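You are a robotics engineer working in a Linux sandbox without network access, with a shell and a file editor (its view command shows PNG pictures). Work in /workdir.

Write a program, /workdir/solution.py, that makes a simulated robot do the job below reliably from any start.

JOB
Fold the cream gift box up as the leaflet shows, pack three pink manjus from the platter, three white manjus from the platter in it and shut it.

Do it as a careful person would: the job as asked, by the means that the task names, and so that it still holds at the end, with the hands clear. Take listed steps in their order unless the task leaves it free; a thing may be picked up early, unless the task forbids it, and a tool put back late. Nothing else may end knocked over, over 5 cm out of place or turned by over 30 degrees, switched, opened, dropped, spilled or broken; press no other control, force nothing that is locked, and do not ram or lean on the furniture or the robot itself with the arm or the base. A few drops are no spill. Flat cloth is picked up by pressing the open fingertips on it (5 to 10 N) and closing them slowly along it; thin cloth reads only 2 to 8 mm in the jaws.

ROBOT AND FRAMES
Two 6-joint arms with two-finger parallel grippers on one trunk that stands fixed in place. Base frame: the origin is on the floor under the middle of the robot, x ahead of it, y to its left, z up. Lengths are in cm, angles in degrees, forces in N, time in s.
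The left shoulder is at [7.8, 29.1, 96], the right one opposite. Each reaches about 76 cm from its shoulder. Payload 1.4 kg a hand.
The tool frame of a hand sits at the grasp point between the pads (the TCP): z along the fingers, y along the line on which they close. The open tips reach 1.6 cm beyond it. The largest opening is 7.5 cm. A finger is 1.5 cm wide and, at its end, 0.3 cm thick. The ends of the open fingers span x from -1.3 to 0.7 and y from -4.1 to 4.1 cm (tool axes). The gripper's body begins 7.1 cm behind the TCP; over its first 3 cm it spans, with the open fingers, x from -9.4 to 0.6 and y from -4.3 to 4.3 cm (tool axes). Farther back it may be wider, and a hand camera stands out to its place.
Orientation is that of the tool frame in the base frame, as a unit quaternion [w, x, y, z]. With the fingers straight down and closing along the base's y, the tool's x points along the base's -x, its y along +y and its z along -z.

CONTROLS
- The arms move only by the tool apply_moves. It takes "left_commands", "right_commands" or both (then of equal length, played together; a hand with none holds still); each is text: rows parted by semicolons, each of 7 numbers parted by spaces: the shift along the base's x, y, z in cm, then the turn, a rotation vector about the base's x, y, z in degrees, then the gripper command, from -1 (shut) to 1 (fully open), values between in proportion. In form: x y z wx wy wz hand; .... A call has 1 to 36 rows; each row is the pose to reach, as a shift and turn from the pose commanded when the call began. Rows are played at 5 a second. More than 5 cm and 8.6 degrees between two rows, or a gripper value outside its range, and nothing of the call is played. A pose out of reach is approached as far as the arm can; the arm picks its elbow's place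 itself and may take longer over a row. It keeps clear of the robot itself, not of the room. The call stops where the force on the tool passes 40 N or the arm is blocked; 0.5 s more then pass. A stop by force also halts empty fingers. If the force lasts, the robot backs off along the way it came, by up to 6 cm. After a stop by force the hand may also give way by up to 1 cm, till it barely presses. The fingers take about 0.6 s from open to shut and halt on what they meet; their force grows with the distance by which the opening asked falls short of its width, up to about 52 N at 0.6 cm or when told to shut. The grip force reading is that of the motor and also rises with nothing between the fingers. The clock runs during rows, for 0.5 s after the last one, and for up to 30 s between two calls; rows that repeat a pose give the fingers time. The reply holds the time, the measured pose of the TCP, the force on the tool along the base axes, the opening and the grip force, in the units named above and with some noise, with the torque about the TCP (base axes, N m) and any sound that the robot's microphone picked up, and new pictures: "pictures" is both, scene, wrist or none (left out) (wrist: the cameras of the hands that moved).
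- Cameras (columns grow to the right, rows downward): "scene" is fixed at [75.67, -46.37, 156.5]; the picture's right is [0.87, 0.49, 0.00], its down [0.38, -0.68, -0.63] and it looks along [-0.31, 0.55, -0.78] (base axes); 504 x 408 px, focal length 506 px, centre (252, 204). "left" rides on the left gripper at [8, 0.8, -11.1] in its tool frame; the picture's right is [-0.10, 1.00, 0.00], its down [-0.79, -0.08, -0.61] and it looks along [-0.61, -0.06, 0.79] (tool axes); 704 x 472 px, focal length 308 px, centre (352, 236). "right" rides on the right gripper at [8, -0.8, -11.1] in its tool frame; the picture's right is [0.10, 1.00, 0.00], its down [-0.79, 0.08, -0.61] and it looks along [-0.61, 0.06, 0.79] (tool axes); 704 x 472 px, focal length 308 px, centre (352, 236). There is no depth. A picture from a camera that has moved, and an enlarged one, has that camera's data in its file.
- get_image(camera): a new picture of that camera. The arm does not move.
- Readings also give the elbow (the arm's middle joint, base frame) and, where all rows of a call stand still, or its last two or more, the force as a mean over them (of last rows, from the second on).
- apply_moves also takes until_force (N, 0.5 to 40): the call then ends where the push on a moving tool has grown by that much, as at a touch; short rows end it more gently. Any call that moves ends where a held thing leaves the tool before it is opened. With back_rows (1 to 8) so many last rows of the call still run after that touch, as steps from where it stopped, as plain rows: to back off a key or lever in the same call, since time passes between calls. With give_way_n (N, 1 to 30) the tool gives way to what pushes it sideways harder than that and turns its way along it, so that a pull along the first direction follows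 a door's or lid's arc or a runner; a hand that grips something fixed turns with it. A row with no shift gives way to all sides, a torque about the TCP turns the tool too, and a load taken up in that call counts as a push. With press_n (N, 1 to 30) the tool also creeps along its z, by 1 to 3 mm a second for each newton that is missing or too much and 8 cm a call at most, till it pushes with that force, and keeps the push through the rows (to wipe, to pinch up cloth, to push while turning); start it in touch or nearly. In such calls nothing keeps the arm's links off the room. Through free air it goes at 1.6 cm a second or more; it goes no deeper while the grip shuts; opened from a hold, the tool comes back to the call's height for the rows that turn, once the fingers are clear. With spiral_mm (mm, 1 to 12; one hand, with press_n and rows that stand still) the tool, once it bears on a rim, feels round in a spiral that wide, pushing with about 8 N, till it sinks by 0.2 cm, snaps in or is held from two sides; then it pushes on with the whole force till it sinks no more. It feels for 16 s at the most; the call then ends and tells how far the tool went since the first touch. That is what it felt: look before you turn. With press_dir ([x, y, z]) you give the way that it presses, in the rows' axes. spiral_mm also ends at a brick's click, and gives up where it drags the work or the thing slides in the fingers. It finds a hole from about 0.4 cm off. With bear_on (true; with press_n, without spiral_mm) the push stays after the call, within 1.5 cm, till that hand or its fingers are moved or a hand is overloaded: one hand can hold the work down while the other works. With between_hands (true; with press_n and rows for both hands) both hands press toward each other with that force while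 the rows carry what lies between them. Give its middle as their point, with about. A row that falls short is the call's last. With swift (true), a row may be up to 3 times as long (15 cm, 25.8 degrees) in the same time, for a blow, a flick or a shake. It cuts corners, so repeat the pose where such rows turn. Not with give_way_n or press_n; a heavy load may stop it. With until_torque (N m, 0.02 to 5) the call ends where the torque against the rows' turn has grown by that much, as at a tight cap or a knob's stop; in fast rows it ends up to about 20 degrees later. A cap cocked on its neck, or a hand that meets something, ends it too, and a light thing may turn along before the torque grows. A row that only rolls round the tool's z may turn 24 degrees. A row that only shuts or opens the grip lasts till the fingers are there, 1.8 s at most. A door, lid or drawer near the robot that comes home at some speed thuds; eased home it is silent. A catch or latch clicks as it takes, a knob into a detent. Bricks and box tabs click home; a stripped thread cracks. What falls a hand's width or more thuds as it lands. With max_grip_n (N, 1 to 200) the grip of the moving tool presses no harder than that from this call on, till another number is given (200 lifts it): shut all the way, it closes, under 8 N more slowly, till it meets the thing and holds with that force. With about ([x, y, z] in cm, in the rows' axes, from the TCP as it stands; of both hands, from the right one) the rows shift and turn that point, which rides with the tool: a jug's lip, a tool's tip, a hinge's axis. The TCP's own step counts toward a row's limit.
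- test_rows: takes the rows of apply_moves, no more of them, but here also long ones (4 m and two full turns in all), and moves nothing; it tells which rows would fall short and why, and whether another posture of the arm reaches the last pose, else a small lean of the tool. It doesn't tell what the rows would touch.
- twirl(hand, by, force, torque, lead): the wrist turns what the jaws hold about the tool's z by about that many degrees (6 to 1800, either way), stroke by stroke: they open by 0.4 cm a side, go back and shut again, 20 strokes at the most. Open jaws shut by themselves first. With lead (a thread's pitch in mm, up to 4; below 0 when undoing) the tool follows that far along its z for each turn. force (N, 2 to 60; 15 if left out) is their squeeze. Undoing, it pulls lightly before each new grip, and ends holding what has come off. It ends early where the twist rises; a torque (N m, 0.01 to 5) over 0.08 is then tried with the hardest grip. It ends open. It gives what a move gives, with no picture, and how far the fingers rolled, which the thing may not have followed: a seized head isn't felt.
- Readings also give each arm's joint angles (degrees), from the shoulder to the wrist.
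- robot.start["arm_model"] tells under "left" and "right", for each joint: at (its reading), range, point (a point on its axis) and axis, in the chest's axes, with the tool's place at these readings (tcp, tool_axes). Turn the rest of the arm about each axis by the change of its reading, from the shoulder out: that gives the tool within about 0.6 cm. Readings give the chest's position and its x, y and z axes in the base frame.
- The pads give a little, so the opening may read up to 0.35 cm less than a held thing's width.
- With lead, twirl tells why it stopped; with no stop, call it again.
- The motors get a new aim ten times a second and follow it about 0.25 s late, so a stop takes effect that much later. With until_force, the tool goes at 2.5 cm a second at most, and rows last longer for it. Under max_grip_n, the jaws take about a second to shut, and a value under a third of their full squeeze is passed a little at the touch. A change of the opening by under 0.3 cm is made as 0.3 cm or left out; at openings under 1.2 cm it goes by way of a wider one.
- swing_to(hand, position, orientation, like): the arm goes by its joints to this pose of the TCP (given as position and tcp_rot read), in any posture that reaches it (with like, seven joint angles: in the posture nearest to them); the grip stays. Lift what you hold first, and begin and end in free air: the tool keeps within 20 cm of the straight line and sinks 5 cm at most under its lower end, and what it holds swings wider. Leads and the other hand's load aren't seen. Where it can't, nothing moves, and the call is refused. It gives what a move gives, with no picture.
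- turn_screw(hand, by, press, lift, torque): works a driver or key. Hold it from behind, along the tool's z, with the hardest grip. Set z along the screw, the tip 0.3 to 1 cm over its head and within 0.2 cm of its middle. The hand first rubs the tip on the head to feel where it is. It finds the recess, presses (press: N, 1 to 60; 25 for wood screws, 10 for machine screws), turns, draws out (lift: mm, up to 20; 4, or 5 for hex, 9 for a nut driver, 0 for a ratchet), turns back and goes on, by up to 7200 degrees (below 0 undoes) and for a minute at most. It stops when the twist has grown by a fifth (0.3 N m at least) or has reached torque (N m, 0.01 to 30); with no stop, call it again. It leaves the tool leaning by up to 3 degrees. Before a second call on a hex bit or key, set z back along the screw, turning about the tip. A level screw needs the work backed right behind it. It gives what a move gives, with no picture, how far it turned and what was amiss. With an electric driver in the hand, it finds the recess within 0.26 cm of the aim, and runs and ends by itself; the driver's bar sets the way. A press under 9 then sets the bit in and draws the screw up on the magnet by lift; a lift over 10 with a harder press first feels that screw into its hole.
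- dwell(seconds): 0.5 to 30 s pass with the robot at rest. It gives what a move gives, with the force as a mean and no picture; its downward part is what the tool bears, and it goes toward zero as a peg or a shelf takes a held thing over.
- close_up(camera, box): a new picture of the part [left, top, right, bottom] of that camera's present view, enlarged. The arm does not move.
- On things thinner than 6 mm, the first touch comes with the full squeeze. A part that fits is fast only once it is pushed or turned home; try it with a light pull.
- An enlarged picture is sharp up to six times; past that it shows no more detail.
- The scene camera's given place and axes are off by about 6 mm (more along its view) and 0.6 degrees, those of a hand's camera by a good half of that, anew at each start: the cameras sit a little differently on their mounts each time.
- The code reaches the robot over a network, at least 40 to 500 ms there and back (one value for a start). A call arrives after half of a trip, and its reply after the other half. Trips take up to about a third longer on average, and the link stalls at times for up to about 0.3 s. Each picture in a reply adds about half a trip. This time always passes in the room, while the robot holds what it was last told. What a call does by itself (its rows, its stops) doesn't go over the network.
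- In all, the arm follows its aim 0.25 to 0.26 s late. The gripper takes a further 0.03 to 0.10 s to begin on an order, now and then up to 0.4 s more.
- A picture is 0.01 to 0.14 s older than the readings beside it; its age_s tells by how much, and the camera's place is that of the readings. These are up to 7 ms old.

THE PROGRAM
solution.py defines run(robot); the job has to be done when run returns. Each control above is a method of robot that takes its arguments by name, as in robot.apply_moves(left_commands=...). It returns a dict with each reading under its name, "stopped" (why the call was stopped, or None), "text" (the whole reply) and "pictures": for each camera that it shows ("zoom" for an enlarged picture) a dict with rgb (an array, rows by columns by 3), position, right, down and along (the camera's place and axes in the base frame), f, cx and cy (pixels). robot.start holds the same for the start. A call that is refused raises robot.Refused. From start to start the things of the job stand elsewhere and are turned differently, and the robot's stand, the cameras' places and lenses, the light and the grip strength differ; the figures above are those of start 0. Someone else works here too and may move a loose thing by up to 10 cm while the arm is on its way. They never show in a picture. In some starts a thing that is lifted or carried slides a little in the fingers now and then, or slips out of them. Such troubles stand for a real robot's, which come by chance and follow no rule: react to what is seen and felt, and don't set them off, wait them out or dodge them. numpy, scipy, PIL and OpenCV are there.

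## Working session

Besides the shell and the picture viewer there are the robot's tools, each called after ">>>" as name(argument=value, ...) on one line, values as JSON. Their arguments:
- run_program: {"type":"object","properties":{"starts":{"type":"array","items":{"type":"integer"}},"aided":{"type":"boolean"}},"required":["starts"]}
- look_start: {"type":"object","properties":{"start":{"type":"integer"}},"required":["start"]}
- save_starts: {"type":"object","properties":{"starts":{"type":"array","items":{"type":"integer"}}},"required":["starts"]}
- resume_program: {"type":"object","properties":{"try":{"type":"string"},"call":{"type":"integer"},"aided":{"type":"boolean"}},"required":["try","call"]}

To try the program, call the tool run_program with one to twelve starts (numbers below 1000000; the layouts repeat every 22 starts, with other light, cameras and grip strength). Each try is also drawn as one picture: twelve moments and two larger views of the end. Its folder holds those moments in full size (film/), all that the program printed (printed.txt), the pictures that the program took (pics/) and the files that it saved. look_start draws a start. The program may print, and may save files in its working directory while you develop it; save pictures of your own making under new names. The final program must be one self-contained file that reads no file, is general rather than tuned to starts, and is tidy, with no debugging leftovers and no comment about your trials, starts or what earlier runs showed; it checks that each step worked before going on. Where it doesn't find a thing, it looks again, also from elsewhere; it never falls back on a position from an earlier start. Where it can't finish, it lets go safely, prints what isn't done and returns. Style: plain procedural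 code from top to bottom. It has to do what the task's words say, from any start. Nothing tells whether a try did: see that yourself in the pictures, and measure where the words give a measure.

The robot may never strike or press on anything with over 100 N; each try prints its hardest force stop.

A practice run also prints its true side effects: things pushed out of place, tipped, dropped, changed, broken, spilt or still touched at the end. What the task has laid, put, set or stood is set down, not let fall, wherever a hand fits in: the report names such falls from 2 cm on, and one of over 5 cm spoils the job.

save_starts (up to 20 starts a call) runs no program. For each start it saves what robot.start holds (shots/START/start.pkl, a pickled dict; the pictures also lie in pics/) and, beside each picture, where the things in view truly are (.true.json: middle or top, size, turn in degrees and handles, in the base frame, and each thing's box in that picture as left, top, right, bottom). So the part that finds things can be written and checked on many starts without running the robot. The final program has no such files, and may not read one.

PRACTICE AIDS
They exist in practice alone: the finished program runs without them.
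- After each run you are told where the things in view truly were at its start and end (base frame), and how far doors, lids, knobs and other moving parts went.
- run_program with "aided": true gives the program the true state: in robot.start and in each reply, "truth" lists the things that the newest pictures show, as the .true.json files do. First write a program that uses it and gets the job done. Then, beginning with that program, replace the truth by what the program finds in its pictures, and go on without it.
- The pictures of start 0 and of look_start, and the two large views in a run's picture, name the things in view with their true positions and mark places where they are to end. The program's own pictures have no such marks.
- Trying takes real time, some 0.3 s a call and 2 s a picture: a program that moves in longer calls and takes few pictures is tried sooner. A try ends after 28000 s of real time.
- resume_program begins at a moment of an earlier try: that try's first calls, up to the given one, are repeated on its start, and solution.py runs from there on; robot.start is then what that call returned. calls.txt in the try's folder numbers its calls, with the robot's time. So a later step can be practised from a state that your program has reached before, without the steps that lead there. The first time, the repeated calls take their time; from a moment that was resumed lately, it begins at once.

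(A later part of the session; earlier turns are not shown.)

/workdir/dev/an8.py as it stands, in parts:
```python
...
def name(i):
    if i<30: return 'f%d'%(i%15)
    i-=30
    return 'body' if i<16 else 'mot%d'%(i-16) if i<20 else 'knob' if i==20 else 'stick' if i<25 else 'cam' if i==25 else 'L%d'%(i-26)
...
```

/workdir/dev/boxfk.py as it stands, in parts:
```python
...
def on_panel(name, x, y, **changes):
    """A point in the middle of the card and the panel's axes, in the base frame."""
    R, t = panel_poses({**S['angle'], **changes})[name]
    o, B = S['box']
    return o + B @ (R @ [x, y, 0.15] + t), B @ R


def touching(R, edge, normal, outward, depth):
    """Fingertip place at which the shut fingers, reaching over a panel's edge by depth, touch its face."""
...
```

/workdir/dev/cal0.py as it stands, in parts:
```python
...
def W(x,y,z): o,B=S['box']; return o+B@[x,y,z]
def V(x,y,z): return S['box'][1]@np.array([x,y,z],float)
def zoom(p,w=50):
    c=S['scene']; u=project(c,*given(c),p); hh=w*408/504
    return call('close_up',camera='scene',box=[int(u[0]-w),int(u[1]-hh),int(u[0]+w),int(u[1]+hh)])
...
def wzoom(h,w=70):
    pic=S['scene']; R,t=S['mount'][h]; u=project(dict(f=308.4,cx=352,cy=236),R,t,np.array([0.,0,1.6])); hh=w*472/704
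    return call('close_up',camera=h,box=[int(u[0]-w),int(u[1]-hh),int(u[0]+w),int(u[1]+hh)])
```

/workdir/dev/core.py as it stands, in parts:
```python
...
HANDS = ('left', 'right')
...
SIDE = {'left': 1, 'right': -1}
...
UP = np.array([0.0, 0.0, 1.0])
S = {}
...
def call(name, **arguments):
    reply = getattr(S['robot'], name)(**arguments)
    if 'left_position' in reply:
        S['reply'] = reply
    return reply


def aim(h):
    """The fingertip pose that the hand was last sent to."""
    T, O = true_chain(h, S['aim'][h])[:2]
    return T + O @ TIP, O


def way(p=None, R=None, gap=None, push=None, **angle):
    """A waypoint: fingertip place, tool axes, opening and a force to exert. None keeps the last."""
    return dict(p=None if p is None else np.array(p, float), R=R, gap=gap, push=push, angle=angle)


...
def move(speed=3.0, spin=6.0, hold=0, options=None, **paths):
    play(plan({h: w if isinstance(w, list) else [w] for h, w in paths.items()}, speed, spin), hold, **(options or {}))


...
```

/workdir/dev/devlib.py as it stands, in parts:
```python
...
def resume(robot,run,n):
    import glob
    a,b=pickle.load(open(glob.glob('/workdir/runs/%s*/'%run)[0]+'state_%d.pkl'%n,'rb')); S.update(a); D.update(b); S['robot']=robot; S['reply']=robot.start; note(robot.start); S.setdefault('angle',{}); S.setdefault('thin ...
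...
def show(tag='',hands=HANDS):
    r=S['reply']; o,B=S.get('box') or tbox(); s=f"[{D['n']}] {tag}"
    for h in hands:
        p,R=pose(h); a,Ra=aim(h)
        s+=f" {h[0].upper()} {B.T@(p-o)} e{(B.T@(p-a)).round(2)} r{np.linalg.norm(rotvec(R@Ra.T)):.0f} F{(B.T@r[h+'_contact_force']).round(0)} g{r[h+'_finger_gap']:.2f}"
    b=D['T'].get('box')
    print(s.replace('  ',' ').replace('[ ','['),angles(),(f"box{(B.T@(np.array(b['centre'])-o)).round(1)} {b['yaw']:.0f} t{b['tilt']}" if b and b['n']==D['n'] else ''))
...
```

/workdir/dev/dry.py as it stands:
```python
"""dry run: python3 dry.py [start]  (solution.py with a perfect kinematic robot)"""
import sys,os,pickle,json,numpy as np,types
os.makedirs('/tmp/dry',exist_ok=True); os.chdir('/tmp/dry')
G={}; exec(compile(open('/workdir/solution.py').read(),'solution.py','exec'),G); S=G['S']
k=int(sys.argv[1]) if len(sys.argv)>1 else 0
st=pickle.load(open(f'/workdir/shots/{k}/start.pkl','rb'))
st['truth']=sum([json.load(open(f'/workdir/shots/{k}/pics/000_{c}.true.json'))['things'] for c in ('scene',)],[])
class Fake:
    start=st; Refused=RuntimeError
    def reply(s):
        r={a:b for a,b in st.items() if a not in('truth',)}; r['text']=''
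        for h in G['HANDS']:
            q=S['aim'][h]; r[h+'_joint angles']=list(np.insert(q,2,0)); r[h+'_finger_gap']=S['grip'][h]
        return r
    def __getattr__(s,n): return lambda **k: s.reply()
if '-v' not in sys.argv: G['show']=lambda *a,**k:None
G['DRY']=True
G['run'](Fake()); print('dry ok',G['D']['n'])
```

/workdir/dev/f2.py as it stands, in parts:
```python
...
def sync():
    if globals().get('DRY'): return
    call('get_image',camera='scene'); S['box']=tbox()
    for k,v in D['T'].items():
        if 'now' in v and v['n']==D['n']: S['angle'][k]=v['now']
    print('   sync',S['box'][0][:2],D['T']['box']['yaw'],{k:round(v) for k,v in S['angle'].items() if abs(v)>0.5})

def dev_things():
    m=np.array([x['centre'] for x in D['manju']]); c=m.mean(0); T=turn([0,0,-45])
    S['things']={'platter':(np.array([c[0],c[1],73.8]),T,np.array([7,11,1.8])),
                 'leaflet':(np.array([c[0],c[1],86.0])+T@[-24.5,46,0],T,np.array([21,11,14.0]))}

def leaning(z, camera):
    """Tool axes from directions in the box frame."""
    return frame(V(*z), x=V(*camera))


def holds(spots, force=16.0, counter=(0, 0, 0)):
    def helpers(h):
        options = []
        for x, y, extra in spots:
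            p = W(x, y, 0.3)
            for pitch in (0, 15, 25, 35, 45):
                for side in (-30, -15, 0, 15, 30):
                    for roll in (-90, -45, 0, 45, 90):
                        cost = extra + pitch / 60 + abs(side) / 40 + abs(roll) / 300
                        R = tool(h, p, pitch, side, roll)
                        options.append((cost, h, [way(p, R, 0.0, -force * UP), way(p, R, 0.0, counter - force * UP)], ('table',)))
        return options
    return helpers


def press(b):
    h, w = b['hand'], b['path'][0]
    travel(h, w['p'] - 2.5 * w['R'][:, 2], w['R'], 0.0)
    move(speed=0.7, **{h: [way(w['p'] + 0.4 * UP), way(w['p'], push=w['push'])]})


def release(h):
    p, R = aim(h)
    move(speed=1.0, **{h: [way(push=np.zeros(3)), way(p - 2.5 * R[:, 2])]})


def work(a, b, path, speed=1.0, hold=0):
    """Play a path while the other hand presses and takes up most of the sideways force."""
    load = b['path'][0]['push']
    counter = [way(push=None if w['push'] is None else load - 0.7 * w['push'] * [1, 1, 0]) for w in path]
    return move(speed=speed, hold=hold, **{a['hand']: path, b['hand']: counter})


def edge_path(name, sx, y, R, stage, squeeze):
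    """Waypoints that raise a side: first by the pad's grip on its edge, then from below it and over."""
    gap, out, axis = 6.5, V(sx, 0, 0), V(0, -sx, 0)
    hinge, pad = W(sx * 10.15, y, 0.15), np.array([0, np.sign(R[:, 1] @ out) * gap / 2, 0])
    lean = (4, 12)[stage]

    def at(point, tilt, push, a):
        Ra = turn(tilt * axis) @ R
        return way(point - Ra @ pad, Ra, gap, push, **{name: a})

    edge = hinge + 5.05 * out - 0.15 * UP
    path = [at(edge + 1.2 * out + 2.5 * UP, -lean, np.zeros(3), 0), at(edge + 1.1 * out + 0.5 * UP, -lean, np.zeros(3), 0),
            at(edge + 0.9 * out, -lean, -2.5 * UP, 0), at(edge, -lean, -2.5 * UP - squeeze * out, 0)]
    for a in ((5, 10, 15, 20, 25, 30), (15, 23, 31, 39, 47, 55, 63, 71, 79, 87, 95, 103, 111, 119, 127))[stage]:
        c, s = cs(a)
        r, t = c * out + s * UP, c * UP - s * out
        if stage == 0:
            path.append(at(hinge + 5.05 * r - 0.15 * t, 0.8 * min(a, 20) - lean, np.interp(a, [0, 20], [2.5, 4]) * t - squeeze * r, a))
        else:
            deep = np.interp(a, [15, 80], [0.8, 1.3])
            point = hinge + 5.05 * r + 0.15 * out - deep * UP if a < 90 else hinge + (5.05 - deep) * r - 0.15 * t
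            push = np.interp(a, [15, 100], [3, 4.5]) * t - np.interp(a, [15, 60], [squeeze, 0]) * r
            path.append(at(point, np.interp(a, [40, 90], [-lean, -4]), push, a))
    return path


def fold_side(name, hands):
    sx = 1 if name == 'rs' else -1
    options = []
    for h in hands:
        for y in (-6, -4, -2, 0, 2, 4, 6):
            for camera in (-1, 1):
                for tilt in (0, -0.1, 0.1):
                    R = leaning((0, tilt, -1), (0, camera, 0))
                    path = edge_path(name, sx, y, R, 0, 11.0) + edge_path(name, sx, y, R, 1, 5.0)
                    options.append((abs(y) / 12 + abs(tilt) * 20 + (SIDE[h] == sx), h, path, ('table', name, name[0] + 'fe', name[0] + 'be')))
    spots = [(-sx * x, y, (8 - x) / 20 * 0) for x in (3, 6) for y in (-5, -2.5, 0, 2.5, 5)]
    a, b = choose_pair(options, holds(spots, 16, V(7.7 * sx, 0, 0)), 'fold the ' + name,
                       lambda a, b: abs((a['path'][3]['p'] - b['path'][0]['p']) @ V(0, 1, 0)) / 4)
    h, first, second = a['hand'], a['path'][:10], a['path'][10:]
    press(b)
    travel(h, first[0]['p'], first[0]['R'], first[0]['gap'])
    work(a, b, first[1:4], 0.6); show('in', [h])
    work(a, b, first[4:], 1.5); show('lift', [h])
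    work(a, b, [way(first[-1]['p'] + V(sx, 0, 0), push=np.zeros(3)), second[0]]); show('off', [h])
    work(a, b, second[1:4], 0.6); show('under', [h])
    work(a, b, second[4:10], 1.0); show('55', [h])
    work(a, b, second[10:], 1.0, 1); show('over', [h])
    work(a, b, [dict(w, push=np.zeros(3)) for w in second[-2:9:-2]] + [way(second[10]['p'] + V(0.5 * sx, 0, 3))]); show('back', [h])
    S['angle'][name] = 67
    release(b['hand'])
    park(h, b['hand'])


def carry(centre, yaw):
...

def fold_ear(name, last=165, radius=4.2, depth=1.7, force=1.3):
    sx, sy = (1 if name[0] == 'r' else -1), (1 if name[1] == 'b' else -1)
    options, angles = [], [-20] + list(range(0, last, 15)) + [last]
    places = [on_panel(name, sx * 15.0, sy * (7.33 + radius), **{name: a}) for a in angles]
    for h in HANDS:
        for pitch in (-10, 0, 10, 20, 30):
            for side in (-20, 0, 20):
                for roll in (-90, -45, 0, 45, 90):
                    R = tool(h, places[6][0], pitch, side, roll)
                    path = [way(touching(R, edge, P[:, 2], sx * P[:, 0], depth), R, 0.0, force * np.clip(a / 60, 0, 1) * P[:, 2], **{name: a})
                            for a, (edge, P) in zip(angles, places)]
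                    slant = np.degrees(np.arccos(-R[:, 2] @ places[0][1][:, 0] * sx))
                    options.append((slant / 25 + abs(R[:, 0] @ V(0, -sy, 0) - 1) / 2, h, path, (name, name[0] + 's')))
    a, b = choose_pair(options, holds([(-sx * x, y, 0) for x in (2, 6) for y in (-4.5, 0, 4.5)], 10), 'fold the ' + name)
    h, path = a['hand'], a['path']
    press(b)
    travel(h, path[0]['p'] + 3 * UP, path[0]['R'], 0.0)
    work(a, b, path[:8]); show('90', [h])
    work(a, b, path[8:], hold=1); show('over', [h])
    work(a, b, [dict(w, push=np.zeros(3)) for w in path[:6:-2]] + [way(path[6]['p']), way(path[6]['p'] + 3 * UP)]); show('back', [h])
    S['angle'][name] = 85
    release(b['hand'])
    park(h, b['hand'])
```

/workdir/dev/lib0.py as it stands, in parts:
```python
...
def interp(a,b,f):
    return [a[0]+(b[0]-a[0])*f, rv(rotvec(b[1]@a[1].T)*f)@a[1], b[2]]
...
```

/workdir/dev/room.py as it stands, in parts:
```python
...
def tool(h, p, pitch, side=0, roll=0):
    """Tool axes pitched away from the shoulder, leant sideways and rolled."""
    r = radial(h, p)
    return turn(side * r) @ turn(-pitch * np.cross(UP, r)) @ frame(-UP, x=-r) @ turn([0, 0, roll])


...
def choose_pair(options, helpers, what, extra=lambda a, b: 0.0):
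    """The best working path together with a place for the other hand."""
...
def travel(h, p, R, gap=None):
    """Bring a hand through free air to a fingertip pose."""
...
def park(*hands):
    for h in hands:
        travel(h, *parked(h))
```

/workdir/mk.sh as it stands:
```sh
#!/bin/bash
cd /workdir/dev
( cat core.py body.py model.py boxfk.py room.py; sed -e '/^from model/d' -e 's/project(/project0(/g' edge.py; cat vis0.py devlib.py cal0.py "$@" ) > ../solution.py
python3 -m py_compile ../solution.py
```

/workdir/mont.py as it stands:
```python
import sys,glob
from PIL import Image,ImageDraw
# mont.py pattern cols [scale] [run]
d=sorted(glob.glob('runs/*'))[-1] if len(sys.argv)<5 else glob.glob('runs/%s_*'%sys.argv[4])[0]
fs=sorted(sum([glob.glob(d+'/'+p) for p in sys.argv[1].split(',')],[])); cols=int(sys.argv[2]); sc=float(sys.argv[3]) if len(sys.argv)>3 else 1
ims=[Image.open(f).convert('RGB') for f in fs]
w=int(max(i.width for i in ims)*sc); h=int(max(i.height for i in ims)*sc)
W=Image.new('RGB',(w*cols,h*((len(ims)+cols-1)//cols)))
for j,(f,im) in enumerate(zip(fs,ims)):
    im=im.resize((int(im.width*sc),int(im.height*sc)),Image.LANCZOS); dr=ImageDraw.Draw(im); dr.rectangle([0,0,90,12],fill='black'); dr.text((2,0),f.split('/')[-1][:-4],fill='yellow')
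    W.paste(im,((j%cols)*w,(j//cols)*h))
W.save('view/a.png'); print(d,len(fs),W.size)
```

```bash
cd /workdir/dev
cp f2.py f3.py; python3 - <<'E'
s=open('f3.py').read()
a=s.index('def holds('); b=s.index('def press(')
s=s[:a]+'''def holds(spots, path, force=16.0):
    """Ways for a hand to press the base down at one of the spots while the path is played."""
    strongest = max((w['push'] * [1, 1, 0] for w in path if w['push'] is not None), key=np.linalg.norm)
    moments = [way(push=-force * UP)] + [dict(w, push=-force * UP) for w in path[::-max(1, len(path) // 4)]]
    moments[0]['push'] = -force * UP - 0.7 * strongest

    def helpers(h):
        options = []
        for x, y, extra in spots:
            p = W(x, y, 0.3)
            for pitch in (-15, 0, 15, 25, 35, 45):
                for side in (-30, -15, 0, 15, 30):
                    for roll in (-90, -45, 0, 45, 90):
                        R = tool(h, p, pitch, side, roll)
                        cost = extra + abs(pitch) / 60 + abs(side) / 40 + abs(roll) / 300
                        options.append((cost, h, [dict(w, p=p, R=R, gap=0.0) for w in moments[::-1]], ('table',)))
        return options
    return helpers


'''+s[b:]
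s=s.replace("(15, 23, 31, 39, 47, 55, 63, 71, 79, 87, 95, 103, 111, 119, 127))","range(15, 145, 8))")
s=s.replace("deep = np.interp(a, [15, 80], [0.8, 1.3])","deep = np.interp(a, [15, 80, 143], [0.8, 1.3, 1.1])")
s=s.replace("np.interp(a, [15, 100], [3, 4.5]) * t","np.interp(a, [15, 100, 143], [3, 4.5, 6.5]) * t")
s=s.replace("holds(spots, 16, V(7.7 * sx, 0, 0))","holds(spots, path)")
s=s.replace("S['angle'][name] = 67","S['angle'][name] = 80")
a=s.index('def fold_ear(')
s=s[:a]+'''def fold_ear(name, last, radius=4.0, depth=2.2, force=1.2):
    sx, sy, wall = (1 if name[0] == 'r' else -1), (1 if name[1] == 'b' else -1), name[0] + 's'
    now, first = S['angle'][wall], S['angle'].get(name, 0)
    angles = [first - 22] + list(np.linspace(first, last, 11))
    leans = np.interp(angles, [first, first + 30, 95, 150], [now, min(90, now + 10), min(90, now + 10), now])
    states = [{name: a, wall: s} for a, s in zip(angles, leans)]
    places = [on_panel(name, sx * 15.0, sy * (7.33 + radius), **state) for state in states]
    options = []
    for h in HANDS:
        for pitch in (-10, 0, 10, 20, 30):
            for side in (-20, 0, 20):
                for roll in (-90, -45, 0, 45, 90):
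                    R = tool(h, places[6][0], pitch, side, roll)
                    path = [way(touching(R, edge, P[:, 2], sx * P[:, 0], depth), R, 0.0, force * np.clip(i / 4, 0, 1) * P[:, 2], **state)
                            for i, (state, (edge, P)) in enumerate(zip(states, places))]
                    slant = np.degrees(np.arccos(-R[:, 2] @ places[6][1][:, 0] * sx))
                    options.append((slant / 25 + abs(R[:, 0] @ V(0, -sy, 0) - 1) / 2 + (SIDE[h] == sx) / 2, h, path, (name, wall)))
    a, b = choose_pair(options, holds([(-sx * x, y, 0) for x in (2, 6) for y in (-4.5, 0, 4.5)], path, 10), 'fold the ' + name)
    h, path = a['hand'], a['path']
    press(b)
    travel(h, path[0]['p'] + 3.5 * UP, path[0]['R'], 0.0)
    work(a, b, path[:7]); show('half', [h])
    work(a, b, path[7:], hold=1); show('over', [h])
    rest = 0.587 * (last - 12.7)
    back = [dict(w, push=np.zeros(3)) for w in path[::-1] if w['angle'][name] > rest - 25]
    work(a, b, back + [way(back[-1]['p'] + 3.5 * UP)]); show('back', [h])
    S['angle'][name] = rest
    release(b['hand'])
    park(h, b['hand'])


def finger(R, toward, point, gap, push, **angle):
    """A waypoint that puts the tip of one finger, the one that lies in the direction given, at a point."""
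    return way(point - np.sign(R[:, 1] @ toward) * gap / 2 * R[:, 1], R, gap, push, **angle)


def raise_front():
    out, options = V(0, -1, 0), []
    for h in HANDS:
        for x in (-2.5, 0, 2.5):
            for camera in (-1, 1):
                for tilt in (0, -0.1, 0.1):
                    R = leaning((tilt, 0.07, -1), (camera, 0, 0))
                    edge = W(x, -18.22, 0)
                    path = [finger(R, out, edge + d * out + z * UP, 6.5, push) for d, z, push in
                            ((1.2, 2.5, np.zeros(3)), (1.1, 0.5, np.zeros(3)), (0.9, 0, -2.5 * UP), (0, 0, -2.5 * UP - 7 * out))]
                    for a in (3, 7, 12, 18, 25, 33, 42, 52, 63, 75, 86):
                        state = dict(fw=a, wt=min(0.45 * a, 8), iw=min(0.45 * a, 8))
                        edge, P = on_panel('iw', x, -18.22, **state)
                        deep = np.interp(a, [18, 50], [0, 1.5])
                        point = edge - 0.15 * P[:, 2] - deep * UP
                        path.append(finger(R, out, point, 6.5, np.interp(a, [3, 25], [1, 0]) * UP - np.interp(a, [7, 25, 50], [7, 4.5, 3]) * out, **state))
                    options.append((abs(x) / 12 + abs(tilt) * 20, h, path, ('table', 'iw', 'wt', 'fw')))
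    a, b = choose_pair(options, holds([(x, y, max(0, y) / 5) for x in (-6, -3, 0, 3, 6) for y in (-1, 1.5, 4)], path), 'raise the front')
    h, path = a['hand'], a['path']
    press(b)
    travel(h, path[0]['p'], path[0]['R'], path[0]['gap'])
    work(a, b, path[1:4], 0.6); show('in', [h])
    work(a, b, path[4:9], 1.0); show('25', [h])
    work(a, b, path[9:], 1.0); show('up', [h])
    back = [dict(w, push=np.zeros(3)) for w in path[:8:-1]]
    work(a, b, back + [way(back[-1]['p'] + out + 4 * UP)]); show('back', [h])
    S['angle']['fw'] = 45
    release(b['hand'])
    park(h, b['hand'])


def roll_front(reach=3.4):
    inward, options = V(0, 1, 0), []
    now = S['angle']['fw']
    states = [(now - 10, 0), (now, 0), ((now + 92) / 2, 5), (92, 8), (94, 17), (94, 27), (93, 37), (92, 46), (90, 55), (90, 64), (90, 73), (90, 82), (90, 90)]
    for h in HANDS:
        for x in (-2.5, 0, 2.5):
            for camera in (-1, 1):
                for tilt in (0, -0.15, 0.15):
                    R, path = leaning((tilt, 0, -1), (camera, 0, 0)), []
                    for fw, bend in states:
                        state = dict(fw=fw, wt=bend, iw=bend)
                        point, P = on_panel('iw', x, -13.44 - reach, **state)
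                        point = point - 0.15 * P[:, 2]
                        if fw + 2 * bend < 100:
                            point = on_panel('iw', x, -18.22, **state)[0] - 0.6 * inward - 1.5 * UP
                        elif bend < 45:
                            point = point - 0.22 * inward
                        behind = (point - W(0, -7.8, 0)) @ inward
                        gap = np.clip(behind + np.interp(bend, [46, 64], [0.8, 0]), 0, 7.5)
                        push = np.interp(bend, [0, 8, 20], [0, 3, 6.5]) * P[:, 2]
                        path.append(finger(R, inward, point, gap, push * ([1, 1, 1] if bend < 45 else [0, 0, 1]), **state))
                    options.append((abs(x) / 12 + abs(tilt) * 5, h, path, ('iw', 'wt', 'fw', 'rfe', 'lfe')))
    a, b = choose_pair(options, holds([(x, y, max(0, y - 2) / 5) for x in (-6, -3, 0, 3, 6) for y in (1.5, 3.5, 5.5)], path), 'roll the front')
    h, path = a['hand'], a['path']
    press(b)
    travel(h, path[0]['p'] + 3 * UP, path[0]['R'], 0.0)
    work(a, b, path[:4]); show('92', [h])
    for i in range(4, len(path)):
        work(a, b, path[i:i + 1], 0.6); show(str(states[i]), [h]); zoom(W(0, -6, 3), 70) if i % 2 == 0 else 0
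    move(hold=4, options=dict(max_grip_n=25), **{h: way(gap=0.0)}); show('squeeze', [h])
    move(speed=0.7, **{h: [way(gap=3.0), way(), way(), way(aim(h)[0] + 6 * UP)]}); show('off', [h])
    S['angle'].update(fw=90, wt=90, iw=90, rs=90, ls=90, rfe=90, lfe=90)
    release(b['hand'])
    park(h, b['hand'])
'''
open('f3.py','w').write(s)
E
cat > e9.py <<'E'
def run(robot):
    resume(robot,'010',24); dev_things(); S['scene']=call('get_image',camera='scene')['pictures']['scene']
    fold_side('ls',['left']); sync()
    carry((38.2,12.5),-45); sync()
    fold_side('rs',HANDS); sync()
    for e,l in (('rbe',160),('lbe',160),('rfe',150),('lfe',150)):
        fold_ear(e,l); sync()
    raise_front(); sync()
    roll_front(); sync()
E
cd ..; ./mk.sh f3.py e9.py; cd dev; time python3 dry.py 0
```

```text
 > fold the ls l c0.0 robot4.8 p[-13.  0.  3.] z[ 0.1 -0. -1. ] x[-0. -1. 0.] r c0.7 base5.1 p[6. 0. 0.] z[-0.  0.6 -0.8] x[-0.7 -0.6 -0.4] apart 2.5
 > carry l c0.3 table2.5 p[-12. -0.  7.] z[ 0.3 -0. -1. ] x[-0. -1. 0.] 
 > fold the rs r c0.5 platter3.3 p[13. -6. 3.] z[-0.1 0. -1. ] x[-0. -1. -0.] l c0.8 lbe2.7 p[-6. 3. 0.] z[ 0.2 -0.5 -0.9] x[-0.9 -0.4 -0. ] apart 2.4
 > fold the rbe l c0.9 table2.2 p[13. 11. 2.] z[ 0.2 0.1 -1. ] x[-0.3 -0.9 -0.1] r c0.2 ls2.8 p[-6. -4. 0.] z[-0.1 0.2 -1. ] x[ 0.3 -0.9 -0.3] apart 2.5
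 > fold the lbe l c0.0 table2.1 p[-14. 10.  2.] z[ 0. 0. -1.] x[-0.2 -1.  0. ] r c0.0 rs2.5 p[ 6. -4. 0.] z[ 0. 0. -1.] x[ 0. -1. 0.] apart 2.1
 > fold the rfe r c0.5 fw2.1 p[ 13. -11.  2.] z[ 0. 0. -1.] x[-1. -0. 0.] l c0.2 lbe2.1 p[-2. 5. 0.] z[ 0.2 0.1 -1. ] x[-0.9 -0.4 -0.3] apart 2.2
 > fold the lfe l c1.1 robot1.4 p[-14. -10.  2.] z[ 0.2 -0.3 -0.9] x[-0.7 0.6 -0.4] r c0.4 rs0.7 p[ 6. -4. 0.] z[-0.3 -0. -1. ] x[ 0. -1. -0.] apart 0.8
 > raise the front r c0.2 rfe2.1 p[ 3. -16.  3.] z[ 0.  0.1 -1. ] x[-1. -0. -0.] l c1.0 lbe2.0 p[-3. 4. 0.] z[ 0. 0. -1.] x[-0.4 -0.9 0. ] apart 2.2
 > roll the front r c0.0 base1.0 p[ 0. -17.  5.] z[ 0. 0. -1.] x[-1. -0. 0.] l c0.4 lbe0.9 p[-6. 2. 0.] z[ 0.1 -0.2 -1. ] x[-0.9 -0.4 0. ] apart 1.5
dry ok 125
real	0m39.654s
user	0m39.291s
sys	0m0.472s
```

>>> resume_program(try="010_start0", call=24, aided=true)

```text
start 0: the program ran to its end; ended at 420 s after 110 calls; force stops 0; side effects: none; picture: runs/030_start0/film.png
truly, at the start (base frame, cm): cream gift box middle [40.8, 15.8, 72.1], turned -46.0 degrees; pink manju middle [63.1, 0.9, 74.2], turned -45.0 degrees; cream gift box inside top [40.9, 16.0, 72.3], turned -46.0 degrees; pink manju middle [57.6, -4.6, 74.2], turned -45.0 degrees; pink manju middle [52.1, -10.1, 74.2], turned -45.0 degrees; white manju middle [57.8, -15.8, 74.2], turned -45.0 degrees; white manju middle [63.3, -10.2, 74.2], turned -45.0 degrees; white manju middle [68.8, -4.7, 74.2], turned -45.0 degrees; cream gift box left front ear middle [24.6, 17.9, 72.1], turned to -0.0 degrees (shut 90.0, open 0.0); cream gift box front wall middle [33.4, 8.8, 72.1], turned to -0.0 degrees (shut 90.0, open 0.0); cream gift box wall top middle [31.3, 6.8, 72.1], turned to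 -0.0 degrees (shut 90.0, open 0.0); cream gift box left side middle [32.0, 25.0, 72.1], turned to 0.0 degrees (shut 90.0, open 0.0); cream gift box inner wall middle [29.3, 4.8, 72.1], turned to -0.0 degrees (shut 90.0, open 0.0); cream gift box right front ear middle [42.2, -0.4, 72.1], turned to -0.0 degrees (shut 90.0, open 0.0); cream gift box left back ear middle [39.3, 32.1, 72.1], turned to 0.0 degrees (shut 90.0, open 0.0); cream gift box back wall middle [48.2, 22.9, 72.1], turned to -0.0 degrees (shut 90.0, open 0.0)
truly, at the end (base frame, cm): cream gift box middle [38.5, 13.7, 72.2], turned -41.0 degrees; pink manju middle [63.1, 0.9, 74.2], turned -45.0 degrees; cream gift box inside top [38.6, 13.8, 72.3], turned -41.0 degrees; pink manju middle [57.6, -4.6, 74.2], turned -45.0 degrees; pink manju middle [52.1, -10.1, 74.2], turned -45.0 degrees; white manju middle [57.8, -15.8, 74.2], turned -45.0 degrees; white manju middle [63.3, -10.2, 74.2], turned -45.0 degrees; white manju middle [68.8, -4.7, 74.2], turned -45.0 degrees; cream gift box left lid wing middle [42.9, 36.6, 72.2], turned to 0.0 degrees (shut 90.0, open 0.0); cream gift box left back ear middle [36.8, 25.3, 75.7], turned to 82.5 degrees (shut 90.0, open 0.0); cream gift box left side middle [29.9, 21.1, 74.4], turned to 61.4 degrees (shut 90.0, open 0.0); cream gift box lid middle [51.5, 28.8, 72.2], turned to -0.0 degrees (shut 90.0, open 0.0); cream gift box back wall middle [45.2, 21.5, 72.2], turned to 0.0 degrees (shut 90.0, open 0.0); cream gift box lid flap middle [57.5, 35.8, 72.2], turned to 0.0 degrees (shut 90.0, open 0.0); cream gift box left front ear middle [26.7, 13.6, 75.8], turned to 81.0 degrees (shut 90.0, open 0.0); cream gift box inner wall middle [28.1, 1.6,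 72.2], turned to -0.1 degrees (shut 90.0, open 0.0)
truly, parts that move: cream gift box left front ear turns from 90 (shut) to 0 (open) degrees: -0 at the start, -6.1 to 154.9 on the way, 81 at the end; cream gift box front wall turns from 90 (shut) to 0 (open) degrees: -0 at the start, -0 to 0.8 on the way, 0.4 at the end; cream gift box wall top turns from 90 (shut) to 0 (open) degrees: -0 at the start, -0.3 to -0 on the way, -0.3 at the end; cream gift box left side turns from 90 (shut) to 0 (open) degrees: 0 at the start, 0 to 137.7 on the way, 61.4 at the end; cream gift box inner wall turns from 90 (shut) to 0 (open) degrees: -0 at the start, -0.1 to -0 on the way, -0.1 at the end; cream gift box right front ear turns from 90 (shut) to 0 (open) degrees: -0 at the start, -6.2 to 137.6 on the way, 71.8 at the end; cream gift box left back ear turns from 90 (shut) to 0 (open) degrees: 0 at the start, -6.1 to 157.9 on the way, 82.5 at the end; cream gift box back wall turns from 90 (shut) to 0 (open) degrees: -0 at the start, -2.5 to -0 on the way, 0 at the end
w=-0 rfe=72 lbe=82 bw=0 box[0.  0.  0.1] -41 t0
[105] up R [2.54 -1.69 10.19] e[0.04 2.17 0.83] r5 F[0. -4. -1.] g6.47 lfe=81 fw=0 ls=61 rfe=72 lbe=82 bw=0 rs=74 rbe=1 box[0.  0.  0.1] -41 t0
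[106] back R [2.28 -13.31 10.61] e[-0.22 0.14 0.2 ] r0 F[-1. 1. -2.] g6.47 lfe=81 fw=0 wt=-0 ls=61 iw=-0 rfe=72 lbe=82 bw=0 box[0.  0.  0.1] -41 t0
   sync [38.5 13.7] -41.0 {'ls': 61, 'lfe': 81, 'rfe': 81, 'lbe': 82, 'rs': 80, 'rbe': 86, 'fw': 45}
 > roll the front r c0.0 base1.0 p[ 0. -17.  5.] z[ 0. 0. -1.] x[-1. -0. 0.] l c0.6 lbe1.2 p[-3. 1. 0.] z[ 0.3 -0.2 -0.9] x[-0.9 -0.4 -0.2] apart 1.2
[114] 92 R [-0.52 -5.73 9.45] e[-0.52 1.91 0.24] r4 F[-0. -4. -1.] g1.89 lfe=81 fw=0 wt=-0 ls=61 iw=-0 rfe=72 lbe=82 bw=0 box[0.  0.  0.1] -41 t0
[115] (94, 17) R [-0.3 -4.22 8.32] e[-0.3  2.73 -0.33] r6 F[-0. -5. 0.] g3.28 lfe=81 fw=0 wt=-0 ls=61 rfe=72 lbe=82 bw=0 rs=74 box[0.  0.  0.1] -41 t0
[117] (94, 27) R [-0.03 -4.5  6.5 ] e[-0.03 1.97 -1.26] r4 F[0. -3. 0.] g4.25 lfe=81 fw=0 wt=-0 ls=61 rfe=72 lbe=82 bw=0 rs=74 box[0.  0.  0.1] -41 t0
[118] (93, 37) R [0.18 -5.86 4.89] e[0.18 0.38 -1.79] r1 F[0. 1. 0.] g4.53 lfe=81 fw=0 wt=-0 ls=61 iw=-0 rfe=72 lbe=82 bw=0 box[0.  0.  0.1] -41 t0
[120] (92, 46) R [-0.04 -7.43 3.15] e[-0.04 -1.35 -2.47] r3 F[-0. -6. 0.] g5.15 lfe=81 fw=0 wt=-0 ls=61 iw=-0 rfe=72 lbe=82 bw=0 box[0.  0.  0.1] -41 t0
[121] (90, 55) R [0.17 -7.57 2.03] e[0.17 -1.55 -2.59] r4 F[0. -2. 1.] g4.33 lfe=81 fw=0 wt=-0 ls=61 iw=-0 rfe=72 lbe=82 bw=0 box[0.  0.  0.1] -41 t0
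[123] (90, 64) R [0.  -7.36 1.6 ] e[0.  -1.33 -1.97] r3 F[-1. -1. 2.] g3.54 lfe=81 fw=0 wt=-0 ls=61 iw=-0 rfe=72 lbe=82 bw=0 box[0.  0.  0.1] -41 t0
[124] (90, 73) R [0.13 -7.47 0.93] e[0.13 -1.09 -1.79] r3 F[0. 1. -0.] g2.86 lfe=81 fw=0 wt=-0 ls=61 iw=-0 rfe=72 lbe=82 bw=0 box[0.  0.  0.1] -41 t0
[126] (90, 82) R [0.04 -7.3  1.29] e[0.04 -0.45 -0.83] r1 F[-0. 4. -2.] g1.87 lfe=81 fw=0 wt=-0 ls=61 iw=-0 rfe=72 lbe=82 bw=0 box[0.  0.  0.1] -41 t0
[127] (90, 90) R [-0.33 -7.4  1.57] e[-0.33 -0.1 -0.28] r0 F[-1. 4. -1.] g0.97 lfe=81 fw=0 wt=-0 ls=61 iw=-0 rfe=72 lbe=82 bw=0 box[0.  0.  0.1] -41 t0
[129] squeeze R [-0.3 -7.56 1.6 ] e[-0.3 -0.25 -0.25] r0 F[1. -1. -1.] g0.00 lfe=81 fw=0 wt=-0 ls=61 iw=-0 rfe=72 lbe=82 bw=0 box[0.  0.  0.1] -41 t0
[130] off R [-0.31 -7.45 7.7 ] e[-0.31 -0.13 -0.15] r0 F[1. 1. -1.] g2.99 lfe=81 fw=0 wt=-0 ls=61 iw=-0 rfe=72 lbe=82 bw=0 box[0.  0.  0.1] -41 t0
   sync [38.5 13.7] -41.0 {'ls': 61, 'lfe': 81, 'rfe': 90, 'lbe': 82, 'rs': 90, 'rbe': 86, 'fw': 90, 'wt': 90}
```

```bash
cd /workdir; sed -i 's/^def show(tag=.*/&/' dev/devlib.py; head -c 7000 runs/030_start0/printed.txt | sed -e 's/ fw=0//; s/ wt=-0//; s/ iw=-0//; s/ bw=0//; s/ llw=0//' | cut -c1-150 | head -48
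```

```text
 > fold the ls l c0.0 robot4.8 p[-13.  0.  3.] z[ 0.1 -0. -1. ] x[-0. -1. 0.] r c0.7 base5.1 p[6. 0. 0.] z[-0.  0.6 -0.8] x[-0.7 -0.6 -0.4] apart 2.5
[29] in L [-11.63  0.02  0.2 ] e[0.33 0.02 -0.03] r2 F[-14. -1.  4.] g6.60 lfe=0 ls=-0 rfe=0 lbe=0 rs=0 rbe=0 box[0.  0.  0.1] -46 t0
[30] lift L [-11.15  0.07  1.57] e[0.27 0.07 -0.3 ] r2 F[-12. -1. -1.] g6.60 lfe=0 ls=26 rfe=0 lbe=0 rs=0 box[0.  0.  0.1] -46 t0
[31] off L [-13.1  0.07  3.33] e[0.12 0.07 0.15] r1 F[0. -1. 0.] g6.49 lfe=0 ls=8 rfe=0 lbe=0 rs=0 box[0.  0.  0.1] -46 t0
[32] under L [-11.74  0.14  0.63] e[0.28 0.15 -0.05] r1 F[-6. -2. 5.] g6.53 lfe=0 ls=7 rfe=0 lbe=0 rs=0 box[-0.1  0.1  0.1] -46 t0
[33] 55 L [-10.33  0.14  3.6 ] e[-0.33 0.14 -0.12] r2 F[-6. 0. 1.] g6.53 lfe=0 ls=46 rfe=0 lbe=0 rs=0 box[-0.1  0.1  0.1] -46 t0
[34] over L [-3.78 0.11 3.02] e[0.06 0.11 0.15] r1 F[-5. -0. 6.] g6.53 lfe=-6 ls=138 rfe=0 lbe=-6 rs=0 box[-0.1  0.1  0.1] -46 t0
[35] back L [-9.78 -0.15 7.17] e[0.1 -0.15 0.22] r1 F[0. 1. -1.] g6.49 lfe=-1 ls=73 rfe=0 lbe=-1 rs=0 box[-0.1  0.1  0.1] -46 t0
   sync [40.9 16. ] -46.0 {'ls': 73, 'lfe': -1, 'lbe': -1}
 > carry l c0.3 table2.4 p[-12. -0.  7.] z[ 0.3 -0. -1. ] x[-0. -1. 0.] 
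[41] grip L [-10.98 -0.34  2.95] e[0.06 -0.34 -0.12] r1 F[-1. -0. 2.] g0.22 lfe=-1 wt=0 ls=73 iw=0 lbe=-1 box[-0.1  0.1  0.1] -46 t0
[42] moved L [-11.15 -0.1  3.3 ] e[-0.1 -0.1  0.03] r1 F[0. 1. -1.] g0.22 lfe=-1 wt=0 ls=73 iw=0 lbe=-1 bw=-0 box[-0.3  0.4  0.3] -44 t1
   sync [38.3 13.1] -44.0 {'ls': 73, 'lfe': -1, 'lbe': -1}
 > fold the rs r c0.5 platter3.6 p[13. -6. 3.] z[-0.1 0. -1. ] x[-0. -1. -0.] l c0.7 robot0.1 p[-6. -5. 0.] z[ 0.6 0.1 -0.8] x[-0.7 0.6 -0.4] apart 1.
[49] in R [11.66 -5.91 0.35] e[-0.3  0.09 0.12] r1 F[12. 3. 1.] g6.58 lfe=-1 wt=0 ls=69 iw=0 rfe=0 lbe=-1 rs=0 box[ 0.1 -0.1  0.1] -44 t0
[50] lift R [11.39 -5.88 1.22] e[-0.03 0.12 -0.65] r1 F[11. 1. 0.] g6.60 lfe=-1 wt=0 ls=68 iw=0 rfe=0 lbe=-1 rs=21 box[ 0.1 -0.   0.1] -44 t0
[51] off R [13.23 -6.08 3.21] e[0.01 -0.07 0.03] r0 F[-1. 1. -1.] g6.49 lfe=-1 wt=0 ls=68 iw=0 rfe=0 lbe=-1 rs=5 box[ 0.1 -0.   0.1] -44 t0
[52] under R [11.9 -6.16 0.82] e[-0.13 -0.16 0.14] r1 F[6. 5. 3.] g6.51 lfe=-1 wt=0 ls=68 iw=0 rfe=0 lbe=-1 rs=5 box[ 0.1 -0.   0.1] -44 t0
[53] 55 R [11.  -6.25 3.21] e[1.01 -0.25 -0.51] r1 F[6. 3. -2.] g6.53 lfe=-1 wt=0 ls=68 iw=0 rfe=0 lbe=-1 rs=36 box[ 0.1 -0.   0.1] -44 t0
[54] over R [3.68 -6.15 3.29] e[-0.16 -0.14 0.41] r0 F[4. 0. 7.] g6.49 lfe=-1 wt=0 ls=68 iw=0 rfe=-6 lbe=-1 rs=138 box[ 0.1 -0.   0.1] -44 t0
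[55] back R [9.75 -6.44 6.28] e[-0.13 -0.44 -0.67] r1 F[-1. -4. -0.] g6.49 lfe=-1 wt=0 ls=68 iw=0 rfe=-1 lbe=-1 rs=73 box[ 0.1 -0.   0.1] -44 t0
   sync [38.6 13. ] -44.0 {'ls': 68, 'lfe': -1, 'rfe': -1, 'lbe': -1, 'rs': 80}
 > fold the rbe l c0.9 table2.2 p[13. 11. 2.] z[ 0.2 0.1 -1. ] x[-0.3 -0.9 -0.1] r c0.2 ls3.8 p[-6. -4. 0.] z[-0.1 0.3 -1. ] x[ 0.2 -0.9 -0.3] apart 2
[63] half L [8.63 10.11 3.66] e[2.24 1.05 0.76] r5 F[4. 4. -1.] g0.00 lfe=-1 fw=1 wt=0 ls=68 bw=-2 rs=111 rbe=10 rlw=0 box[-0.1  0.1  0.2] -43 t1
[64] over L [10.58 4.28 3.86] e[1.63 0.58 0.63] r4 F[-1. 0. 1.] g0.00 lfe=-1 fw=1 wt=0 ls=68 iw=0 bw=-0 rs=101 rbe=1 box[ 0.1 -0.4  0.1] -46 t0
[65] back L [7.26 9.77 6.32] e[0.23 -0.3 -0.09] r1 F[1. 0. -1.] g0.00 lfe=-1 fw=1 wt=0 ls=68 iw=0 rs=73 rbe=1 box[-0.5  0.4  0.1] -41 t0
   sync [38.5 13.6] -41.0 {'ls': 68, 'lfe': -1, 'rfe': -1, 'lbe': -1, 'rs': 80, 'rbe': 86}
 > fold the lbe l c0.3 table1.7 p[-14. 11.  2.] z[ 0.1 0.1 -1. ] x[ 0.5 -0.9 -0. ] r c0.1 rs2.2 p[ 2. -4. 0.] z[ 0. 0. -1.] x[-0.7 -0.7 0. ] apart 2.8
[73] half L [-7.75 8.9  3.43] e[-0.68 -0.27 -0.14] r2 F[1. 3. -2.] g0.00 fw=1 wt=0 ls=88 iw=0 rfe=-1 lbe=80 rs=73 box[0.  0.  0.1] -41 t0
[74] over L [-9.82 3.69 3.41] e[-0.48 -0.11 -0.09] r2 F[1. 2. -1.] g0.00 fw=1 wt=0 ls=61 iw=0 rfe=-1 lbe=158 rs=73 box[0.  0.  0.1] -41 t0
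[75] back L [-7.61 10.07 7.11] e[0.05 0.03 0.16] r1 F[0. -0. -1.] g0.00 fw=1 wt=0 ls=62 iw=0 rfe=-1 lbe=83 rs=73 box[0.  0.  0.1] -41 t0
   sync [38.5 13.6] -41.0 {'ls': 62, 'lfe': -1, 'rfe': -1, 'lbe': 83, 'rs': 80, 'rbe': 86}
 > fold the rfe r c0.5 fw2.1 p[ 13. -11.  2.] z[ 0. 0. -1.] x[-1. 0. 0.] l c0.1 lbe2.3 p[-6. -0. 0.] z[ 0. 0. -1.] x[-0.5 -0.9 0. ] apart 2.4
[83] half R [6.86 -9.03 2.79] e[0.32 0.24 -0.01] r1 F[1. -6. 1.] g0.00 lfe=-1 fw=-0 wt=0 ls=62 iw=0 rfe=72 lbe=83 rs=92 box[0.  0.  0.1] -41 t0
[84] over R [7.4 -5.91 3.42] e[0.39 -1.08 -0.08] r2 F[0. -4. 2.] g0.00 lfe=-1 wt=0 ls=62 rfe=138 lbe=82 rs=82 box[-0.1  0.1  0.1] -41 t0
[85] back R [7.21 -10.36  6.13] e[0.  -0.15 -0.17] r0 F[0. 0. -1.] g0.00 lfe=-1 wt=0 ls=62 iw=0 rfe=72 lbe=82 rs=74 box[-0.1  0.1  0.1] -41 t0
   sync [38.5 13.7] -41.0 {'ls': 62, 'lfe': -1, 'rfe': 81, 'lbe': 82, 'rs': 80, 'rbe': 86}
 > fold the lfe l c1.0 table0.0 p[-16. -10.  0.] z[ 0.2 -0.3 -0.9] x[-0.7 0.6 -0.4] r c0.4 rfe0.2 p[ 6. -5. 0.] z[ 0.  0.3 -1. ] x[-0.7 -0.7 -0.2] apa
[93] half L [-8.35 -10.4  3.98] e[-0.53 -0.25 0.13] r2 F[-2. -1. -2.] g0.00 lfe=46 wt=0 ls=84 iw=0 rfe=72 rs=74 rbe=1 box[0.  0.  0.1] -41 t0
[94] over L [-9.67 -4.61 4.25] e[-0.57 -0.36 0.42] r2 F[3. 1. 1.] g0.00 lfe=155 wt=0 ls=61 iw=0 rfe=72 lbe=82 rs=74 box[0.  0.  0.1] -41 t0
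[95] back L [-8.55 -10.78  7.48] e[0.02 0.05 0.37] r1 F[0. -1. -1.] g0.00 lfe=81 wt=0 ls=61 iw=0 rfe=72 rs=74 rbe=1 box[0.  0.  0.1] -41 t0
   sync [38.5 13.7] -41.0 {'ls': 61, 'lfe': 81, 'rfe': 81, 'lbe': 82, 'rs': 80, 'rbe': 86}
 > raise the front r c0.2 rfe2.1 p[ 3. -16.  3.] z[ 0.  0.1 -1. ] x[-1. -0. -0.] l c1.0 lbe2.7 p[-3. 4. 0.] z[ 0. 0. -1.] x[-0.4 -0.9 0. ] apart 2.1
[103] in R [2.6 -14.56  0.17] e[0.1  0.42 -0.06] r1 F[1. -9. 4.] g6.53 lfe=81 fw=-0 wt=0 ls=61 rfe=72 lbe=82 box[0.  0.  0.1] -41 t0
[104] 25 R [2.64 -9.49 7.02] e[0.14 3.84 1.42] r8 F[-0. 0. -0.] g6.47 lfe=81 ls=61 rfe=72 lbe=82 box[0.  0.  0.1] -41 t0
[105] up R [2.54 -1.69 10.19] e[0.04 2.17 0.83] r5 F[0. -4. -1.] g6.47 lfe=81 ls=61 rfe=72 lbe=82 rs=74 rbe=1 box[0.  0.  0.1] -41 t0
[106] back R [2.28 -13.31 10.61] e[-0.22 0.14 0.2 ] r0 F[-1. 1. -2.] g6.47 lfe=81 ls=61 rfe=72 lbe=82 box[0.  0.  0.1] -41 t0
   sync [38.5 13.7] -41.0 {'ls': 61, 'lfe': 81, 'rfe': 81, 'lbe': 82, 'rs': 80, 'rbe': 86, 'fw': 45}
```

```bash
cd /workdir/dev; grep get_image ../runs/030_start0/calls.txt | tr '\n' ';'; cat > e10.py <<'E'
def run(robot):
    resume(robot,'030',102); h='right'
    out=V(0,-1,0); R=aim(h)[1]; edge=W(2.5,-18.22,0)
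    def go(tag,d,z,push,speed=0.6,pic=True):
        move(speed=speed,right=finger(R,out,edge+d*out+z*UP,6.5,push),left=way(push=-16*UP-0.7*push*[1,1,0])); show(tag,[h])
        if pic: wzoom(h,150); zoom(edge+[0,0,0.5],16)
    go('a',1.1,0.5,np.zeros(3),pic=False)
    go('b',0.9,0,-2.5*UP)
    go('c',0,0,-2.5*UP-7*out)
    go('d',0,0,-7*out)
    go('e',0,0.25,0.5*UP-7*out)
    go('f',0,0.5,1*UP-7*out)
    go('g',0.05,1.0,1*UP-7*out)
E
cd ..; ./mk.sh f3.py e10.py
```

```text
3 4.6 s get_image;5 8.1 s get_image;7 11.4 s get_image;9 15.3 s get_image;11 18.9 s get_image;14 27.2 s get_image;16 30.7 s get_image;18 34.2 s get_image;20 37.9 s get_image;22 41.5 s get_image;24 46.0 s get_image;25 46.4 s get_image;39 94.8 s get_image;45 109.5 s get_image;59 163.7 s get_image;69 205.7 s get_image;79 241.2 s get_image;89 278.1 s get_image;99 319.0 s get_image;110 364.6 s get_image;134 419.8 s get_image;
```

>>> resume_program(try="030_start0", call=102, aided=true)

```text
start 0: the program ran to its end; ended at 353 s after 19 calls; force stops 0; side effects: bun box is still touched; bun box inner is still touched; picture: runs/031_start0/film.png
truly, at the start (base frame, cm): cream gift box middle [40.8, 15.8, 72.1], turned -46.0 degrees; pink manju middle [63.1, 0.9, 74.2], turned -45.0 degrees; cream gift box inside top [40.9, 16.0, 72.3], turned -46.0 degrees; pink manju middle [57.6, -4.6, 74.2], turned -45.0 degrees; pink manju middle [52.1, -10.1, 74.2], turned -45.0 degrees; white manju middle [57.8, -15.8, 74.2], turned -45.0 degrees; white manju middle [63.3, -10.2, 74.2], turned -45.0 degrees; white manju middle [68.8, -4.7, 74.2], turned -45.0 degrees; cream gift box left front ear middle [24.6, 17.9, 72.1], turned to -0.0 degrees (shut 90.0, open 0.0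); cream gift box front wall middle [33.4, 8.8, 72.1], turned to -0.0 degrees (shut 90.0, open 0.0); cream gift box wall top middle [31.3, 6.8, 72.1], turned to -0.0 degrees (shut 90.0, open 0.0); cream gift box left side middle [32.0, 25.0, 72.1], turned to 0.0 degrees (shut 90.0, open 0.0); cream gift box inner wall middle [29.3, 4.8, 72.1], turned to -0.0 degrees (shut 90.0, open 0.0); cream gift box right front ear middle [42.2, -0.4, 72.1], turned to -0.0 degrees (shut 90.0, open 0.0); cream gift box left back ear middle [39.3, 32.1, 72.1], turned to 0.0 degrees (shut 90.0, open 0.0); cream gift box back wall middle [48.2, 22.9, 72.1], turned to -0.0 degrees (shut 90.0, open 0.0)
truly, at the end (base frame, cm): cream gift box middle [38.5, 13.7, 72.1], turned -41.0 degrees; pink manju middle [63.1, 0.9, 74.2], turned -45.0 degrees; cream gift box inside top [38.6, 13.8, 72.3], turned -41.0 degrees; pink manju middle [57.6, -4.6, 74.2], turned -45.0 degrees; pink manju middle [52.1, -10.1, 74.2], turned -45.0 degrees; white manju middle [57.8, -15.8, 74.2], turned -45.0 degrees; white manju middle [63.3, -10.2, 74.2], turned -45.0 degrees; white manju middle [68.8, -4.7, 74.2], turned -45.0 degrees; cream gift box inner wall middle [28.2, 1.7, 73.0], turned to 2.1 degrees (shut 90.0, open 0.0); cream gift box wall top middle [30.0, 3.8, 72.5], turned to 2.5 degrees (shut 90.0, open 0.0); cream gift box front wall middle [31.9, 6.0, 72.3], turned to 4.0 degrees (shut 90.0, open 0.0); cream gift box left back ear middle [36.8, 25.3, 75.7], turned to 82.5 degrees (shut 90.0, open 0.0); cream gift box back wall middle [45.2, 21.5, 72.2], turned to 0.0 degrees (shut 90.0, open 0.0); cream gift box left side middle [29.9, 21.1, 74.4], turned to 61.4 degrees (shut 90.0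, open 0.0); cream gift box right front ear middle [39.4, 2.1, 75.4], turned to 71.8 degrees (shut 90.0, open 0.0); cream gift box left front ear middle [26.8, 13.6, 75.8], turned to 81.0 degrees (shut 90.0, open 0.0)
truly, parts that move: cream gift box left front ear turns from 90 (shut) to 0 (open) degrees: -0 at the start, -6.1 to 154.9 on the way, 81 at the end; cream gift box front wall turns from 90 (shut) to 0 (open) degrees: -0 at the start, -0 to 4 on the way, 4 at the end; cream gift box wall top turns from 90 (shut) to 0 (open) degrees: -0 at the start, -0 to 2.5 on the way, 2.5 at the end; cream gift box left side turns from 90 (shut) to 0 (open) degrees: 0 at the start, 0 to 137.7 on the way, 61.4 at the end; cream gift box inner wall turns from 90 (shut) to 0 (open) degrees: -0 at the start, -0 to 2.1 on the way, 2.1 at the end; cream gift box right front ear turns from 90 (shut) to 0 (open) degrees: -0 at the start, -6.2 to 137.6 on the way, 71.8 at the end; cream gift box left back ear turns from 90 (shut) to 0 (open) degrees: 0 at the start, -6.1 to 157.9 on the way, 82.5 at the end; cream gift box back wall turns from 90 (shut) to 0 (open) degrees: -0 at the start, -2.5 to -0 on the way, 0 at the end
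[103] a R [2.44 -16.31  0.71] e[-0.06 -0.23 -0.02] r0 F[1. -1. 1.] g6.47 lfe=81 fw=0 wt=0 ls=61 iw=0 rfe=72 lbe=82 bw=0 box[0.  0.  0.1] -41 t0
[104] b R [2.48 -16.44  0.08] e[-0.02 -0.56 -0.15] r1 F[0. -1. 6.] g6.47 lfe=81 fw=-0 wt=0 ls=61 iw=0 rfe=72 lbe=82 bw=0 box[0.  0.  0.1] -41 t0
[107] c R [2.57 -14.5  0.32] e[0.07 0.48 0.09] r1 F[0. -8. 1.] g6.53 lfe=81 fw=0 wt=-0 ls=61 iw=0 rfe=72 lbe=82 bw=0 box[0.  0.  0.1] -41 t0
[110] d R [2.57 -14.51  0.24] e[0.07 0.47 0.02] r1 F[0. -9. 2.] g6.53 lfe=81 fw=0 wt=-0 ls=61 iw=-0 rfe=72 lbe=82 bw=0 box[0.  0.  0.1] -41 t0
[113] e R [2.61 -14.5  0.38] e[0.11 0.48 -0.1 ] r1 F[1. -6. -2.] g6.53 lfe=81 fw=0 wt=-0 ls=61 iw=-0 rfe=72 lbe=82 bw=0 box[0.  0.  0.1] -41 t0
[116] f R [2.52 -14.42  0.92] e[0.02 0.56 0.19] r1 F[1. -7. -1.] g6.53 lfe=81 fw=2 wt=1 ls=61 iw=0 rfe=72 lbe=82 bw=0 box[0.  0.  0.1] -41 t0
[119] g R [2.58 -14.45  1.45] e[0.08 0.58 0.23] r1 F[1. -5. -1.] g6.53 lfe=81 fw=4 wt=2 ls=61 iw=2 rfe=72 lbe=82 bw=0 box[0.  0.  0.1] -41 t0
```

```bash
cd /workdir; python3 mont.py 'pics/*zoom.png' 4 0.55; python3 -c "
from PIL import Image; print(Image.open('view/a.png').size)"
```

```text
runs/031_start0 12 (1548, 777)
(1548, 777)
```

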